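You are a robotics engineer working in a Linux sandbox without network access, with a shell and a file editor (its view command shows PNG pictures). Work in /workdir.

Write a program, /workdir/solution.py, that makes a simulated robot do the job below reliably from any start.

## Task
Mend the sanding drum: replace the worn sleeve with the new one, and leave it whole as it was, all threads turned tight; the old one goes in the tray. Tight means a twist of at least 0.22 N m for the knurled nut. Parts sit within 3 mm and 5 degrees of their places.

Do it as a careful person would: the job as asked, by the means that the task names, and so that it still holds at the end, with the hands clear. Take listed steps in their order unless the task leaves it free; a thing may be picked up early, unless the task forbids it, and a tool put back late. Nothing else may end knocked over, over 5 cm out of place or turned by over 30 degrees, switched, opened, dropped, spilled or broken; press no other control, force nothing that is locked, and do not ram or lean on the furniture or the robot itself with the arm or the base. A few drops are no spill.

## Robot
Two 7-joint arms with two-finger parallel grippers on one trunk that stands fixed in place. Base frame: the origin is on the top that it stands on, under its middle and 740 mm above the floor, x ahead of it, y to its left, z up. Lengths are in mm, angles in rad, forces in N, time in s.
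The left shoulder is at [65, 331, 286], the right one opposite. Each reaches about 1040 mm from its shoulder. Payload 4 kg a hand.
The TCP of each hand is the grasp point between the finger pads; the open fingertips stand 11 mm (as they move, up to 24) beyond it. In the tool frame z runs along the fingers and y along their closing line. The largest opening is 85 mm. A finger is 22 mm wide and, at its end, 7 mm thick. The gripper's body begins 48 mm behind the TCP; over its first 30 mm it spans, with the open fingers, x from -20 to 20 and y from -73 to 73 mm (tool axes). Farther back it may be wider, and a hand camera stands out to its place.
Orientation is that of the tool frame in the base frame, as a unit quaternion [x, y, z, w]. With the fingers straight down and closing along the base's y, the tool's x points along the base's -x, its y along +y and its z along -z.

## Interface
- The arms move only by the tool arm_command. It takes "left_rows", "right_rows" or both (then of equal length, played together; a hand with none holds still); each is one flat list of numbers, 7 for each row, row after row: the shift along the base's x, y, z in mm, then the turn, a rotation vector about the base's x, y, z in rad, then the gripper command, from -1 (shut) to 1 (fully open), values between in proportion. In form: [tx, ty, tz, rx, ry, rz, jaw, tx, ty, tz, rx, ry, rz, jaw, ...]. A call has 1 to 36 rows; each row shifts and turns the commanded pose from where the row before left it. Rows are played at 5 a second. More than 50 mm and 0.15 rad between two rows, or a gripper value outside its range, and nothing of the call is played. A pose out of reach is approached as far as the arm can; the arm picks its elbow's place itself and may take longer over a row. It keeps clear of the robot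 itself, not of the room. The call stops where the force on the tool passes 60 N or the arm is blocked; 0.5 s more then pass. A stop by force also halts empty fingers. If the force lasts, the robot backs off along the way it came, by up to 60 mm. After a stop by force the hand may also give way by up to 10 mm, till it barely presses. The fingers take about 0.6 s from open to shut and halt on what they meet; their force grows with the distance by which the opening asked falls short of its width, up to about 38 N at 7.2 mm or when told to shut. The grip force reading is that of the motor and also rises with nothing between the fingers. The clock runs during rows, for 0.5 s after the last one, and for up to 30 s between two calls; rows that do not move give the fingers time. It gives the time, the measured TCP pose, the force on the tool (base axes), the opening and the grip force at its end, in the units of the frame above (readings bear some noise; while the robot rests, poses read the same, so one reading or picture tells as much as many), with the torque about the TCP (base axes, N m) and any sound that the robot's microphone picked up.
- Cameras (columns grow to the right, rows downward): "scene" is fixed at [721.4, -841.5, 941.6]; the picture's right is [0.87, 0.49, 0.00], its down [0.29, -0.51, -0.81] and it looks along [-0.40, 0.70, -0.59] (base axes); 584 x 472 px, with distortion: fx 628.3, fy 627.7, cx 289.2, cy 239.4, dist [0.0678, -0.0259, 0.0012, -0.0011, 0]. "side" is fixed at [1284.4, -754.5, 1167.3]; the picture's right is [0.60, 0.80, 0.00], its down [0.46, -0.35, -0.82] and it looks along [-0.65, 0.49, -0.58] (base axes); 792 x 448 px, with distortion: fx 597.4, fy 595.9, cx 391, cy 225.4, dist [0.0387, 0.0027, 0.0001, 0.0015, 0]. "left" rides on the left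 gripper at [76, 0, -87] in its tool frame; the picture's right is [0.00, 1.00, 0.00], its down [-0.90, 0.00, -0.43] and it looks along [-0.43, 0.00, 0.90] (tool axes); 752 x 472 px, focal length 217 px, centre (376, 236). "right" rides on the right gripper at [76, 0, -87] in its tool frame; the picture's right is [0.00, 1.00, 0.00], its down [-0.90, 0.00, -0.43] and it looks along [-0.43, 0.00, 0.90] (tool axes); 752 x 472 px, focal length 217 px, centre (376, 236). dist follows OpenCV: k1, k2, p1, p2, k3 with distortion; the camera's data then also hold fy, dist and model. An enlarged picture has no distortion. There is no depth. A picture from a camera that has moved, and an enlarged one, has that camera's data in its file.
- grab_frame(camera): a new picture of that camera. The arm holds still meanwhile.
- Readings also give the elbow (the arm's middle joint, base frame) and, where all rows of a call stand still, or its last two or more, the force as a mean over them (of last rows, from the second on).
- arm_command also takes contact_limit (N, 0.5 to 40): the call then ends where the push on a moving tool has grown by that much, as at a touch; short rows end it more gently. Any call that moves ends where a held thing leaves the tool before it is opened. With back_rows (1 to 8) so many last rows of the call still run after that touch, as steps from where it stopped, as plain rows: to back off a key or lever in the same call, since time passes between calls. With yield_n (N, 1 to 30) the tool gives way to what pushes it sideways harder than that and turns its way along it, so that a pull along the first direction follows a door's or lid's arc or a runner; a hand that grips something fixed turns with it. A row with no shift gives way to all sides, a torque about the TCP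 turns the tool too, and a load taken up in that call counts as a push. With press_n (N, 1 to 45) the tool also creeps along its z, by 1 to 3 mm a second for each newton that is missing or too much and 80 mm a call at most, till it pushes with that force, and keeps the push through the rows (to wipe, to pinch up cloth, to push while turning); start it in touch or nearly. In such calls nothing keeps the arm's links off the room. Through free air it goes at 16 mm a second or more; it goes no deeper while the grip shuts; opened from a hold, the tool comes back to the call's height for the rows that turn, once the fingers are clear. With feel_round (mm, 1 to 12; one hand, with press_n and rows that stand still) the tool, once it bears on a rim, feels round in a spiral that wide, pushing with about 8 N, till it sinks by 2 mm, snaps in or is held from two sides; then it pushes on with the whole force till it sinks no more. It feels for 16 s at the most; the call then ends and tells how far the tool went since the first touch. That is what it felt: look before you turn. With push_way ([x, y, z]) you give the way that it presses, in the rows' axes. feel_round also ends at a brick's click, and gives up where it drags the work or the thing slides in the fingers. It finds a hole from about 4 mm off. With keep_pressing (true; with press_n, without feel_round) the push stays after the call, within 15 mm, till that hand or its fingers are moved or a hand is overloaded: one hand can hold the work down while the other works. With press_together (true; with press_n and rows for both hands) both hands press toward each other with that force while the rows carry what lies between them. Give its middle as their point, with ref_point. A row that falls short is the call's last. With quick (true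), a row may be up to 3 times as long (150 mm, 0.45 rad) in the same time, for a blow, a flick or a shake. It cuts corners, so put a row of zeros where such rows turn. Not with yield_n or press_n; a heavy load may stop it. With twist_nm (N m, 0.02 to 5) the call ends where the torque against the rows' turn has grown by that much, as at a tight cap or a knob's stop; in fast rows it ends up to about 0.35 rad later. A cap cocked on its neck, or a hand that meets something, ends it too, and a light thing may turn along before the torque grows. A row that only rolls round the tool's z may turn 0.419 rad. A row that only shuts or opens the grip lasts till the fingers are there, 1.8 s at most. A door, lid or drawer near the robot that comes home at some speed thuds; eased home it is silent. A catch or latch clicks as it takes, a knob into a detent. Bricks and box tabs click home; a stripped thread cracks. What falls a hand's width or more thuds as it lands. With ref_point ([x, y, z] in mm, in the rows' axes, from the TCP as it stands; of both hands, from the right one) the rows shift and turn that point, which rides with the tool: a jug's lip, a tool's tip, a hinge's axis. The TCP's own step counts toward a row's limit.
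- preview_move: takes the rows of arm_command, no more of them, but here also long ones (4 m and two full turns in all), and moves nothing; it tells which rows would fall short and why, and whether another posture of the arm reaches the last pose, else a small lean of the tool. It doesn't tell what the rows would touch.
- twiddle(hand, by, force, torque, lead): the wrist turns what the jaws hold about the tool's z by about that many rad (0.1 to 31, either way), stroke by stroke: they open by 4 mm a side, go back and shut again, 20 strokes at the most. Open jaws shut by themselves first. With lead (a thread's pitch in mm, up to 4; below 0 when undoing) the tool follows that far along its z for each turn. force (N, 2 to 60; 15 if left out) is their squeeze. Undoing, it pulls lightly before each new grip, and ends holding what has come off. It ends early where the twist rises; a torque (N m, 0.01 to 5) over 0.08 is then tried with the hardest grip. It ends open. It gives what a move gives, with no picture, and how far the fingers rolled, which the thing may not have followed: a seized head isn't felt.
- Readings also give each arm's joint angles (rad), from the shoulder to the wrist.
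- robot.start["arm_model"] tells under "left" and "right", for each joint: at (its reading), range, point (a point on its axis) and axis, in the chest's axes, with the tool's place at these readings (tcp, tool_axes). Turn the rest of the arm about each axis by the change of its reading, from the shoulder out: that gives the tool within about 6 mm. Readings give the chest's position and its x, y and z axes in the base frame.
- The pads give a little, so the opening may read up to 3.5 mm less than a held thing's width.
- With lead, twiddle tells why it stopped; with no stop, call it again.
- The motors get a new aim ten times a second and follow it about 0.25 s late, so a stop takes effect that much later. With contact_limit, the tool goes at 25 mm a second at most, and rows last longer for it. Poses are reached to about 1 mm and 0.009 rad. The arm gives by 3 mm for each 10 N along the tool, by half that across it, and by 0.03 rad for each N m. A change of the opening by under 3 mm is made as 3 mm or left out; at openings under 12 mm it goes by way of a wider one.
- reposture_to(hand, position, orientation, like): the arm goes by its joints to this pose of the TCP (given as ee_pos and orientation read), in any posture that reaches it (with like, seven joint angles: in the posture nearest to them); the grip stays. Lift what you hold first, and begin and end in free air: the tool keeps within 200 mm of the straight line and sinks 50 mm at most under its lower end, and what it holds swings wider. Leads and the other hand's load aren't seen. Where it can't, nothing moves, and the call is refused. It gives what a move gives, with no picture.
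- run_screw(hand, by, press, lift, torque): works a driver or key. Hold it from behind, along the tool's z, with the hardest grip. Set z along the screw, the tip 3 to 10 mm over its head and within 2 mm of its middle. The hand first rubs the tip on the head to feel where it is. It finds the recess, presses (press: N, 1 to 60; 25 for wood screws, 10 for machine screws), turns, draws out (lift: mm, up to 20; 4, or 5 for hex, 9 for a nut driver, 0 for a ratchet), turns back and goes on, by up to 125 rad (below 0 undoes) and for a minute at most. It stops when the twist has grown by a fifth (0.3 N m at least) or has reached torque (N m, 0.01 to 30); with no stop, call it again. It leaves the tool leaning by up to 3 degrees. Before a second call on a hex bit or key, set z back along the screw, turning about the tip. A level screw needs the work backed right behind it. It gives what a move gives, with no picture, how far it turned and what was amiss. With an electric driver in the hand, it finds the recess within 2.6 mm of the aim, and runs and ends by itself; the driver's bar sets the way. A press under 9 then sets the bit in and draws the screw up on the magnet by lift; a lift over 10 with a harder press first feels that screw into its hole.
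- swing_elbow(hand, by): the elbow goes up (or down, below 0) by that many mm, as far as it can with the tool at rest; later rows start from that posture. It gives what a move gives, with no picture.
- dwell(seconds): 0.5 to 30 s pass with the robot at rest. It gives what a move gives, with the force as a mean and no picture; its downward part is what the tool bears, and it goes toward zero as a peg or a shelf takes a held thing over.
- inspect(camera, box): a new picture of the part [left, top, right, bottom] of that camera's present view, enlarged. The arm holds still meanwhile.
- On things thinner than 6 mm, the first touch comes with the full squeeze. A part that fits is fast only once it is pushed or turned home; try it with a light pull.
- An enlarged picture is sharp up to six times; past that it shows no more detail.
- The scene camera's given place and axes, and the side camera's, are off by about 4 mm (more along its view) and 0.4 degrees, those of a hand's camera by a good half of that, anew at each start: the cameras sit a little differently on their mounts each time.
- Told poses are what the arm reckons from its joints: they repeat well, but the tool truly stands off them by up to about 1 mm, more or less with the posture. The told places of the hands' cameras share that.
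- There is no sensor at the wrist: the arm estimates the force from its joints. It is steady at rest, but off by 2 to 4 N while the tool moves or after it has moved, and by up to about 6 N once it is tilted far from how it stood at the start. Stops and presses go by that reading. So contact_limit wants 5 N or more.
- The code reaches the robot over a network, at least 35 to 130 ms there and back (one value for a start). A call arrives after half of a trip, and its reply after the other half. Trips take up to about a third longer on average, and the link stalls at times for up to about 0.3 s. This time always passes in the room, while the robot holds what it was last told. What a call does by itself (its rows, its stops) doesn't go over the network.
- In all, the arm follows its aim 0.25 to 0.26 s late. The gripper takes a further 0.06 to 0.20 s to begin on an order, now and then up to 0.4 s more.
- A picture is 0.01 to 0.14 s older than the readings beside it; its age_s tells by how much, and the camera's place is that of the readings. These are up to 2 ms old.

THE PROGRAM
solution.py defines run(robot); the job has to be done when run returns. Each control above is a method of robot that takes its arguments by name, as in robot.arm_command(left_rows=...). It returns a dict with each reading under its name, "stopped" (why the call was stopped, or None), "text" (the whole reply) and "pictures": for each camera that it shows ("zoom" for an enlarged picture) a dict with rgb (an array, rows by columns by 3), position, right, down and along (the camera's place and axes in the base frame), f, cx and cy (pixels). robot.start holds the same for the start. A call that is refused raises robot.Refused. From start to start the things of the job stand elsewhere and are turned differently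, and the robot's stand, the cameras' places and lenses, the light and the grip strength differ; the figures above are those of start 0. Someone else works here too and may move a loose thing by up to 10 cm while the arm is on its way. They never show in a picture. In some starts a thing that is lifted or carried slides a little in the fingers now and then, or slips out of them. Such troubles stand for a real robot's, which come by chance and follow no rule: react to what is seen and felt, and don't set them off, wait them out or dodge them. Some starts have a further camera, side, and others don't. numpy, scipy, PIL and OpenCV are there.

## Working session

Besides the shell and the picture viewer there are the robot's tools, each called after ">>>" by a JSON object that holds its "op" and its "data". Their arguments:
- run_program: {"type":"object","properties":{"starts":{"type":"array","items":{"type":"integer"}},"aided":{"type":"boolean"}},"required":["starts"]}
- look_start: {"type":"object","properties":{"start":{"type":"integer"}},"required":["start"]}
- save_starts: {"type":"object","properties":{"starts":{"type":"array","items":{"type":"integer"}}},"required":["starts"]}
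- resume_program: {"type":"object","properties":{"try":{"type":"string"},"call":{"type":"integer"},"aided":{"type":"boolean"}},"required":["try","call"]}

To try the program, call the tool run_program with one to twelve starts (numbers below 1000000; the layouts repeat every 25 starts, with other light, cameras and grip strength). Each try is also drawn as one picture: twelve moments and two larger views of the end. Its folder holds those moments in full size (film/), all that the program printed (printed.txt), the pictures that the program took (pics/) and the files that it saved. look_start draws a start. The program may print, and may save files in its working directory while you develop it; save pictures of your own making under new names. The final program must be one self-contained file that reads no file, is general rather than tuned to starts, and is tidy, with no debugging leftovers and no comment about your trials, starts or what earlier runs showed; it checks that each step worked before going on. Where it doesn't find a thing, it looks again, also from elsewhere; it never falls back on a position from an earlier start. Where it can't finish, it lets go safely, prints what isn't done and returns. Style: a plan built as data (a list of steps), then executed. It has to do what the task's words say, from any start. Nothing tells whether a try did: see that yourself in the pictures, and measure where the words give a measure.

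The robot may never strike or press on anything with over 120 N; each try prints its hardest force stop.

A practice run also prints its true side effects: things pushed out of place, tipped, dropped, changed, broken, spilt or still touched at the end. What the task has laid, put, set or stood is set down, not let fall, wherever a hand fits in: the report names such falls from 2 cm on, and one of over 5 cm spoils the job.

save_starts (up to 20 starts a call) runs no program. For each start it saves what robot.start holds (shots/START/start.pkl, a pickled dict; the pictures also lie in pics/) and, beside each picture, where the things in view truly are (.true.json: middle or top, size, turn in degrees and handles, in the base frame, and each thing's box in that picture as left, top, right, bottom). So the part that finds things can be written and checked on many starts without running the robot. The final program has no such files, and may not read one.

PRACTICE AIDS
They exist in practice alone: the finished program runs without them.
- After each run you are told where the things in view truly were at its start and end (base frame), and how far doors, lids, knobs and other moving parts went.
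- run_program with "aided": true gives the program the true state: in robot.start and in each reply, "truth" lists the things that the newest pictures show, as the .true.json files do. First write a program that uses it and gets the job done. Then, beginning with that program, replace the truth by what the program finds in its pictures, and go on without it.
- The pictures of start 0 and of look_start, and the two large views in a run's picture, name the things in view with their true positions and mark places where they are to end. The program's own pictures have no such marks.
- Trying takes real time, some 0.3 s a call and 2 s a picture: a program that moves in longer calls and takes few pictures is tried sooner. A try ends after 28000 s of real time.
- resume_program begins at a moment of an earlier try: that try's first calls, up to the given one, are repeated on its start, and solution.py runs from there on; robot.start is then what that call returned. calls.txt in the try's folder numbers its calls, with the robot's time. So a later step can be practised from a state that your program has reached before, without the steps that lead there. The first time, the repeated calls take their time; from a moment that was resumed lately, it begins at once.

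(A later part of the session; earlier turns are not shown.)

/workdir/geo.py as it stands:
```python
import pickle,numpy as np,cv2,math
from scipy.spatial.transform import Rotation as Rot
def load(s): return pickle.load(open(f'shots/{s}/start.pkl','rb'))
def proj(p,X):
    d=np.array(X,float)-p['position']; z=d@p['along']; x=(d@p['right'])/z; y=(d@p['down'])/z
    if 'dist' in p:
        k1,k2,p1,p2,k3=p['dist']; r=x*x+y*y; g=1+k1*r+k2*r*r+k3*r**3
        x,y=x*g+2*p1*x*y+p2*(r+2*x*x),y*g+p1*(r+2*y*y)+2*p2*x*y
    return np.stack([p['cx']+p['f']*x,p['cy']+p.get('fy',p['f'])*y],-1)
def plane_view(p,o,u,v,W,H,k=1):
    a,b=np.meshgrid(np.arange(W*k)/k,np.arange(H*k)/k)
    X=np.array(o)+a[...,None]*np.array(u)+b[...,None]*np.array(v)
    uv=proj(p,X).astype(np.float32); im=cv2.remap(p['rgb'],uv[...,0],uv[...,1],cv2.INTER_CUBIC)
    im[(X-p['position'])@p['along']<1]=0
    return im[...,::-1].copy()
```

View /workdir/v/a.png

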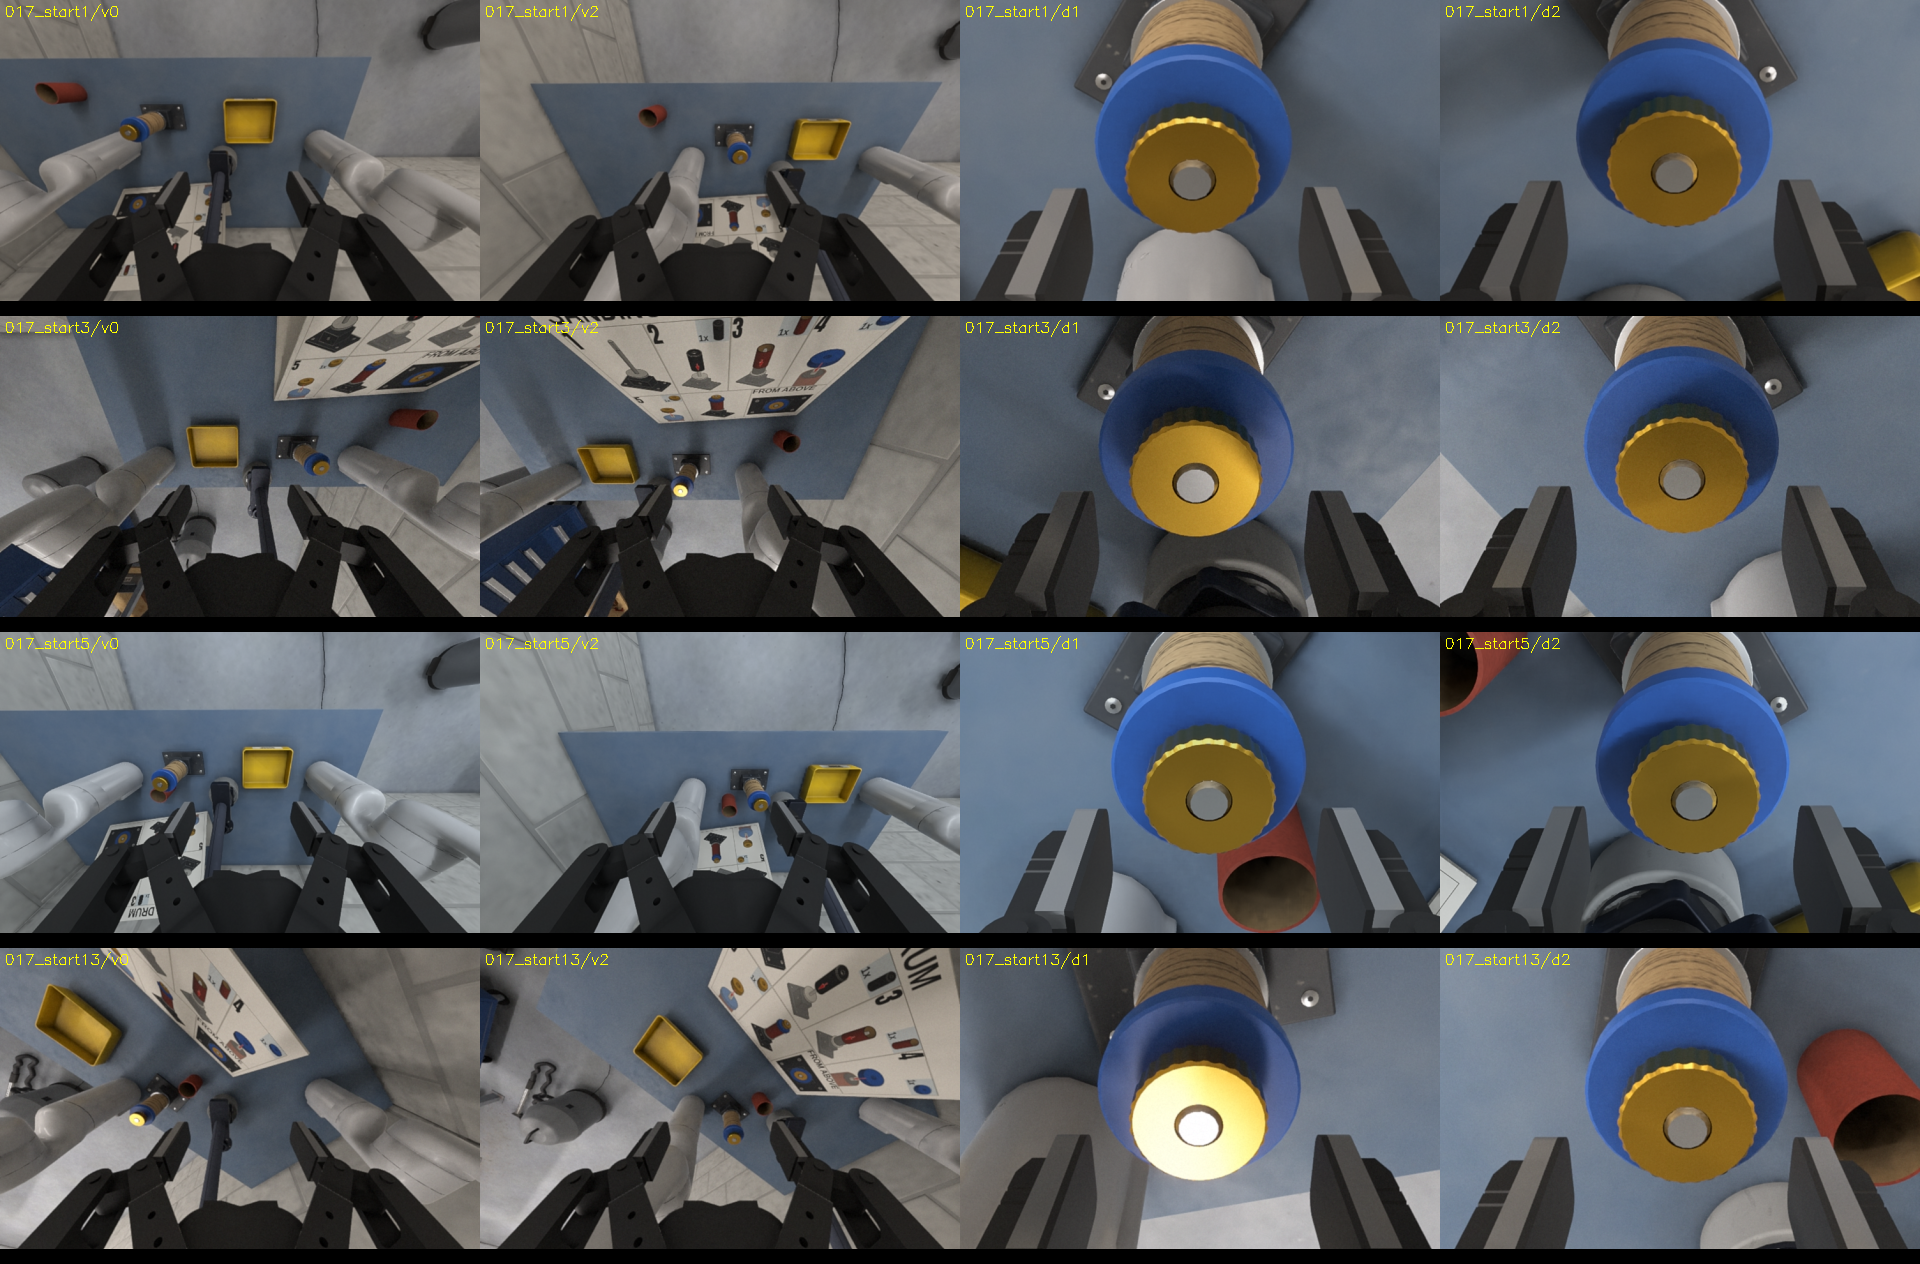

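```bash
cd /workdir; cat > stats.py <<'E'
from geo import *
import glob,json,collections
def views():
    for s in range(30):
        d=load(s)
        T={}
        for f in glob.glob(f'shots/{s}/pics/*.true.json'):
            for t in json.load(open(f))['things']: T[t['name']]=t
        for c,p in d['pictures'].items(): yield f'{s}{c}',p,T
    for f in sorted(glob.glob('runs/017*/v[0-2].pkl')):
        d=pickle.load(open(f,'rb')); yield f,d['pic'],{t['name']:t for t in d['truth']}
S=collections.defaultdict(list)
for n,p,T in views():
    if 'guide ring' not in T or 'tray' not in T or 'new sleeve' not in T: continue
    D=np.array(T['guide ring']['centre']); N=np.array(T['new sleeve']['centre']); Y=np.array(T['tray'].get('centre',T['tray'].get('top')))
    def toward(c): v=p['position']-c; v[2]=0; return v/np.linalg.norm(v)
    e=toward(D)
    pts={'ring':D+e*25+[0,0,6],'nut':D+e*11+[0,0,22],'worn':D+e*26-[0,0,50],'red':N+toward(N)*26,'tray':Y,'table':np.array([*(D[:2]*.5+Y[:2]*.5+[70,0]),0])}
    img=p['rgb'].astype(float); hsv=cv2.cvtColor(p['rgb'],cv2.COLOR_RGB2HSV)
    g=(hsv[...,1]<55)&(hsv[...,2]>70); grey=np.median(img[g]/img[g].sum(1,keepdims=True),0)*3
    S['grey'].append([grey[2]/grey[0],grey[1]/grey[0],0])
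    w=np.clip(img/grey,0,255).astype(np.float32)/255; h2=cv2.cvtColor(cv2.blur(w,(2,2)),cv2.COLOR_RGB2HSV)
    for k,X in pts.items():
        u,v=np.round(proj(p,X)).astype(int)
        if 0<=u<img.shape[1] and 0<=v<img.shape[0] and h2[v,u,1]>.15: S[k].append([(h2[v,u,0]+30)%360-30,*h2[v,u,1:]])
np.set_printoptions(precision=2,suppress=True)
for k,v in S.items(): print(k,len(v),*np.percentile(np.array(v),[3,10,50,90,97],axis=0).T)
E
python3 stats.py
```

```text
grey 138 [0.88 0.92 0.98 1.08 1.16] [0.95 0.96 1.   1.05 1.1 ] [0. 0. 0. 0. 0.]
ring 92 [218.48 219.05 220.12 221.56 226.93] [0.27 0.58 0.69 0.74 0.77] [0.18 0.24 0.39 0.48 0.5 ]
nut 88 [37.02 39.11 41.31 43.74 51.63] [0.25 0.42 0.69 0.79 0.81] [0.2  0.25 0.39 0.58 0.84]
worn 105 [32.   32.7  33.77 35.05 35.84] [0.35 0.36 0.39 0.42 0.43] [0.23 0.28 0.42 0.53 0.61]
red 116 [ 0.21  6.03  7.64  9.39 40.4 ] [0.37 0.59 0.63 0.68 0.71] [0.17 0.21 0.33 0.43 0.48]
tray 104 [43.61 44.64 45.77 46.74 46.99] [0.67 0.7  0.83 0.87 0.88] [0.57 0.59 0.67 0.77 0.86]
table 131 [211.17 212.39 214.01 216.12 216.66] [0.2  0.22 0.28 0.31 0.32] [0.3  0.35 0.41 0.49 0.55]
```

```bash
cd /workdir; ls; cat xlib.py; echo ------; cat e1.py; echo ------; cat geo.py; echo -----; cat stats.py; echo ----; cat mont.py
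```

```text
e1.py
geo.py
m0.py
mont.py
pics
runs
sheet.py
shots
solution.py
start0
stats.py
tab.py
v
xlib.py
import numpy as np, cv2, math, pickle, time
from scipy.spatial.transform import Rotation as Rot
np.set_printoptions(precision=2,suppress=True,linewidth=200)
def down(az):
    c,s=math.cos(az),math.sin(az)
    x=np.array([c,s,0.]); z=np.array([0,0,-1.]); return np.column_stack([x,np.cross(z,x),z])
def jaw_of(w): return float(np.clip(2*w/85-1,-1,1))
class B:
    def __init__(s,robot):
        s.r=robot; s.last=robot.start; s.jaw={'left':1.,'right':1.}; s.n=0; s.seen={}
    def changed(s,t):
        k=(t['centre'],t['tilt'],t['yaw']); c=s.seen.get(t['name'])!=k; s.seen[t['name']]=k; return c
    def pos(s,h): return np.array(s.last[h+'_ee_pos'],float)
    def R(s,h): return Rot.from_quat(s.last[h+'_orientation']).as_matrix()
    def az(s,h): R=s.R(h); return math.atan2(R[1,0],R[0,0])
    def show(s,h,tag=''):
        l=s.last; R=s.R(h)
        print(f"[{tag}] t={l['clock']} p={l[h+'_ee_pos']} az={math.degrees(s.az(h)):.1f} z={R[:2,2]*57.3} F={l[h+'_contact_force']} T={l[h+'_ft_torque']} w={l[h+'_width']} g={l[h+'_gripper_force']} q={np.round(l[h+'_joint angles'],1)} {'STOP' if l['stopped'] else ''}")
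        extra=[x for x in l['text'].split('\n') if not x.startswith(('left_','right_','chest','clock','right joints','left joints'))]
        extra=[e[:170] for e in extra if not e.startswith('stops so far') and 'changed by as much' not in e]
        if extra: print('     ',extra)
    def call(s,name,h,tag='',**k):
        r=getattr(s.r,name)(**k)
        if h+'_ee_pos' in r: s.last=r; s.show(h,tag or name)
        else: print(name,r['text'])
        return r
    def rows(s,h,p=None,daz=0,step=40,rstep=0.14,jaw=None,still=0):
        if jaw is not None: s.jaw[h]=jaw
        d=np.zeros(3) if p is None else np.array(p,float)-s.pos(h)
        n=max(1,math.ceil(np.linalg.norm(d)/step),math.ceil(abs(daz)/rstep))
        return [[*(d/n),0,0,daz/n,s.jaw[h]] for i in range(n)]+[[0]*6+[s.jaw[h]]]*still
    def go(s,h,p=None,daz=0,step=40,rstep=0.14,jaw=None,still=0,tag='go',**k):
        rows=s.rows(h,p,daz,step,rstep,jaw,still)
        for i in range(0,len(rows),36):
            r=s.call('arm_command',h,tag,**{h+'_rows':[float(v) for x in rows[i:i+36] for v in x]},**k)
            if r['stopped']: break
        return r
    def rel(s,h,d,**k): return s.go(h,s.pos(h)+d,**k)
    def grip(s,h,w,**k): return s.go(h,jaw=jaw_of(w),tag='grip',**k)
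    def pic(s,cam,name,box=None):
        r=s.r.grab_frame(camera=cam) if box is None else s.r.inspect(camera=cam,box=[int(b) for b in box])
        p=r['pictures'][cam if box is None else 'zoom']
        cv2.imwrite(name+'.png',p['rgb'][...,::-1])
        pickle.dump({'pic':p,'state':{k:v for k,v in s.last.items() if k!='pictures'},'truth':r.get('truth')},open(name+'.pkl','wb'))
        if r.get('truth') and box is None: print('  truth',name,[(t['name'][:3],*[int(c) for c in t.get('centre')],t.get('tilt'),t.get('yaw')) for t in r['truth'] if t['name'] not in ('tray','leaflet') and s.changed(t)])
        return p
def proj(p,X):
    d=np.array(X,float)-p['position']; z=d@p['along']
    return np.stack([p['cx']+p['f']*(d@p['right'])/z,p['cy']+p['f']*(d@p['down'])/z],-1)
def fk(model,q,chest=(0,0,285.8)):
    R=np.eye(3); t=np.zeros(3)
    for a,p,ax,v in zip(model['at'],model['point'],model['axis'],q):
        ax=np.array(ax)/np.linalg.norm(ax); r=Rot.from_rotvec(ax*(v-a)).as_matrix(); p=np.array(p)
        t=t+R@(p-r@p); R=R@r
    return R@model['tcp']+t+chest, R@np.array(model['tool_axes']).T
------
def nominal(h,p,az):
    s=1 if h=='right' else -1
    w=np.array(p)+[0,0,309.5]-[60,-330*s,285.8]
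    r=math.hypot(w[0],w[1]); a=math.atan2(w[1],w[0]); d2=r*r+w[2]**2
    j4=math.acos((d2-420.8**2-314.4**2)/(2*420.8*314.4)); j2=math.atan2(r,w[2])-math.atan2(314.4*math.sin(j4),420.8+314.4*math.cos(j4))
    return [s*a,j2,0,j4,0,math.pi-j2-j4,s*((az-a+math.pi)%(2*math.pi)-math.pi)]
def run(robot):
    b=B(robot); M=robot.start['arm_model']; show=b.show; b.show=lambda *a:None
    T={t['name']:t for t in robot.start['truth']}
    D=np.array(T['guide ring']['centre']); h='right' if D[1]>0 else 'left'; o='left' if h=='right' else 'right'; s=1 if h=='right' else -1
    def joints(h,q):
        p,R=fk(M[h],q)
        try: b.call('reposture_to',h,hand=h,position=[float(v) for v in p],orientation=list(Rot.from_matrix(R).as_quat()),like=[float(v) for v in q]); 
        except robot.Refused as e: print('refused',e)
        if b.last['stopped']: print(b.last['stopped'])
    def tidy(): return np.round(b.last[h+'_joint angles'],2)
    a=math.atan2(D[1]-330*s,D[0]-60)
    joints(o,[-s*a,-.3,0,.4,0,1.6,b.last[o+'_joint angles'][6]])
    b.go(h,[*b.pos(h)[:2],400])
    joints(h,nominal(h,[170,-60*s,360],0)); b.pic(h,'v0')
    b.go(h,[190,110*s,360]); b.pic(h,'v1')
    b.go(h,[230,230*s,360]); b.pic(h,'v2'); b.pic('scene','v3')
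    b.go(h,[D[0],D[1],260]); q0=tidy()
    b.call('swing_elbow',h,hand=h,by=300); print(q0,tidy(),b.pos(h),b.last['text'].split('\n')[-1])
    b.go(h,[D[0],D[1],200],jaw=jaw_of(50))
    for k,az in enumerate([0,-1.0,1.0]):
        joints(h,nominal(h,[D[0],D[1],200],az))
        p=b.pic(h,'w%d'%k); u,v=proj(p,D+[0,0,8]); b.pic(h,'d%d'%k,[u-80,v-60,u+80,v+60])
    joints(h,nominal(h,[D[0],D[1],200],0))
    print([x for x in b.last['text'].split('\n') if 'allow' in x])
    b.grip(h,0); print('grip',b.last[h+'_gripper_force'], 't',b.last['clock'])
------
import pickle,numpy as np,cv2,math
from scipy.spatial.transform import Rotation as Rot
def load(s): return pickle.load(open(f'shots/{s}/start.pkl','rb'))
def proj(p,X):
    d=np.array(X,float)-p['position']; z=d@p['along']; x=(d@p['right'])/z; y=(d@p['down'])/z
    if 'dist' in p:
        k1,k2,p1,p2,k3=p['dist']; r=x*x+y*y; g=1+k1*r+k2*r*r+k3*r**3
        x,y=x*g+2*p1*x*y+p2*(r+2*x*x),y*g+p1*(r+2*y*y)+2*p2*x*y
    return np.stack([p['cx']+p['f']*x,p['cy']+p.get('fy',p['f'])*y],-1)
def plane_view(p,o,u,v,W,H,k=1):
    a,b=np.meshgrid(np.arange(W*k)/k,np.arange(H*k)/k)
    X=np.array(o)+a[...,None]*np.array(u)+b[...,None]*np.array(v)
    uv=proj(p,X).astype(np.float32); im=cv2.remap(p['rgb'],uv[...,0],uv[...,1],cv2.INTER_CUBIC)
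    im[(X-p['position'])@p['along']<1]=0
    return im[...,::-1].copy()
-----
from geo import *
import glob,json,collections
def views():
    for s in range(30):
        d=load(s)
        T={}
        for f in glob.glob(f'shots/{s}/pics/*.true.json'):
            for t in json.load(open(f))['things']: T[t['name']]=t
        for c,p in d['pictures'].items(): yield f'{s}{c}',p,T
    for f in sorted(glob.glob('runs/017*/v[0-2].pkl')):
        d=pickle.load(open(f,'rb')); yield f,d['pic'],{t['name']:t for t in d['truth']}
S=collections.defaultdict(list)
for n,p,T in views():
    if 'guide ring' not in T or 'tray' not in T or 'new sleeve' not in T: continue
    D=np.array(T['guide ring']['centre']); N=np.array(T['new sleeve']['centre']); Y=np.array(T['tray'].get('centre',T['tray'].get('top')))
    def toward(c): v=p['position']-c; v[2]=0; return v/np.linalg.norm(v)
    e=toward(D)
    pts={'ring':D+e*25+[0,0,6],'nut':D+e*11+[0,0,22],'worn':D+e*26-[0,0,50],'red':N+toward(N)*26,'tray':Y,'table':np.array([*(D[:2]*.5+Y[:2]*.5+[70,0]),0])}
    img=p['rgb'].astype(float); hsv=cv2.cvtColor(p['rgb'],cv2.COLOR_RGB2HSV)
    g=(hsv[...,1]<55)&(hsv[...,2]>70); grey=np.median(img[g]/img[g].sum(1,keepdims=True),0)*3
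    S['grey'].append([grey[2]/grey[0],grey[1]/grey[0],0])
    w=np.clip(img/grey,0,255).astype(np.float32)/255; h2=cv2.cvtColor(cv2.blur(w,(2,2)),cv2.COLOR_RGB2HSV)
    for k,X in pts.items():
        u,v=np.round(proj(p,X)).astype(int)
        if 0<=u<img.shape[1] and 0<=v<img.shape[0] and h2[v,u,1]>.15: S[k].append([(h2[v,u,0]+30)%360-30,*h2[v,u,1:]])
np.set_printoptions(precision=2,suppress=True)
for k,v in S.items(): print(k,len(v),*np.percentile(np.array(v),[3,10,50,90,97],axis=0).T)
----
import sys,cv2,numpy as np
out=sys.argv[1]; cols=int(sys.argv[2]); W=int(sys.argv[3]); fs=sys.argv[4:]
H=int(W*0.66); ims=[]
for f in fs:
    im=cv2.imread(f); k=min(W/im.shape[1],H/im.shape[0]); im=cv2.resize(im,None,fx=k,fy=k,interpolation=cv2.INTER_AREA if k<1 else cv2.INTER_CUBIC)[:H,:W]
    c=np.zeros((H,W,3),np.uint8); c[:im.shape[0],:im.shape[1]]=im
    cv2.putText(c,'/'.join(f.split('/')[-2:])[-34:-4],(4,16),0,0.5,(0,255,255),1); ims.append(c)
while len(ims)%cols: ims.append(ims[0]*0)
cv2.imwrite(out,np.vstack([np.hstack(ims[i:i+cols]) for i in range(0,len(ims),cols)]))
```

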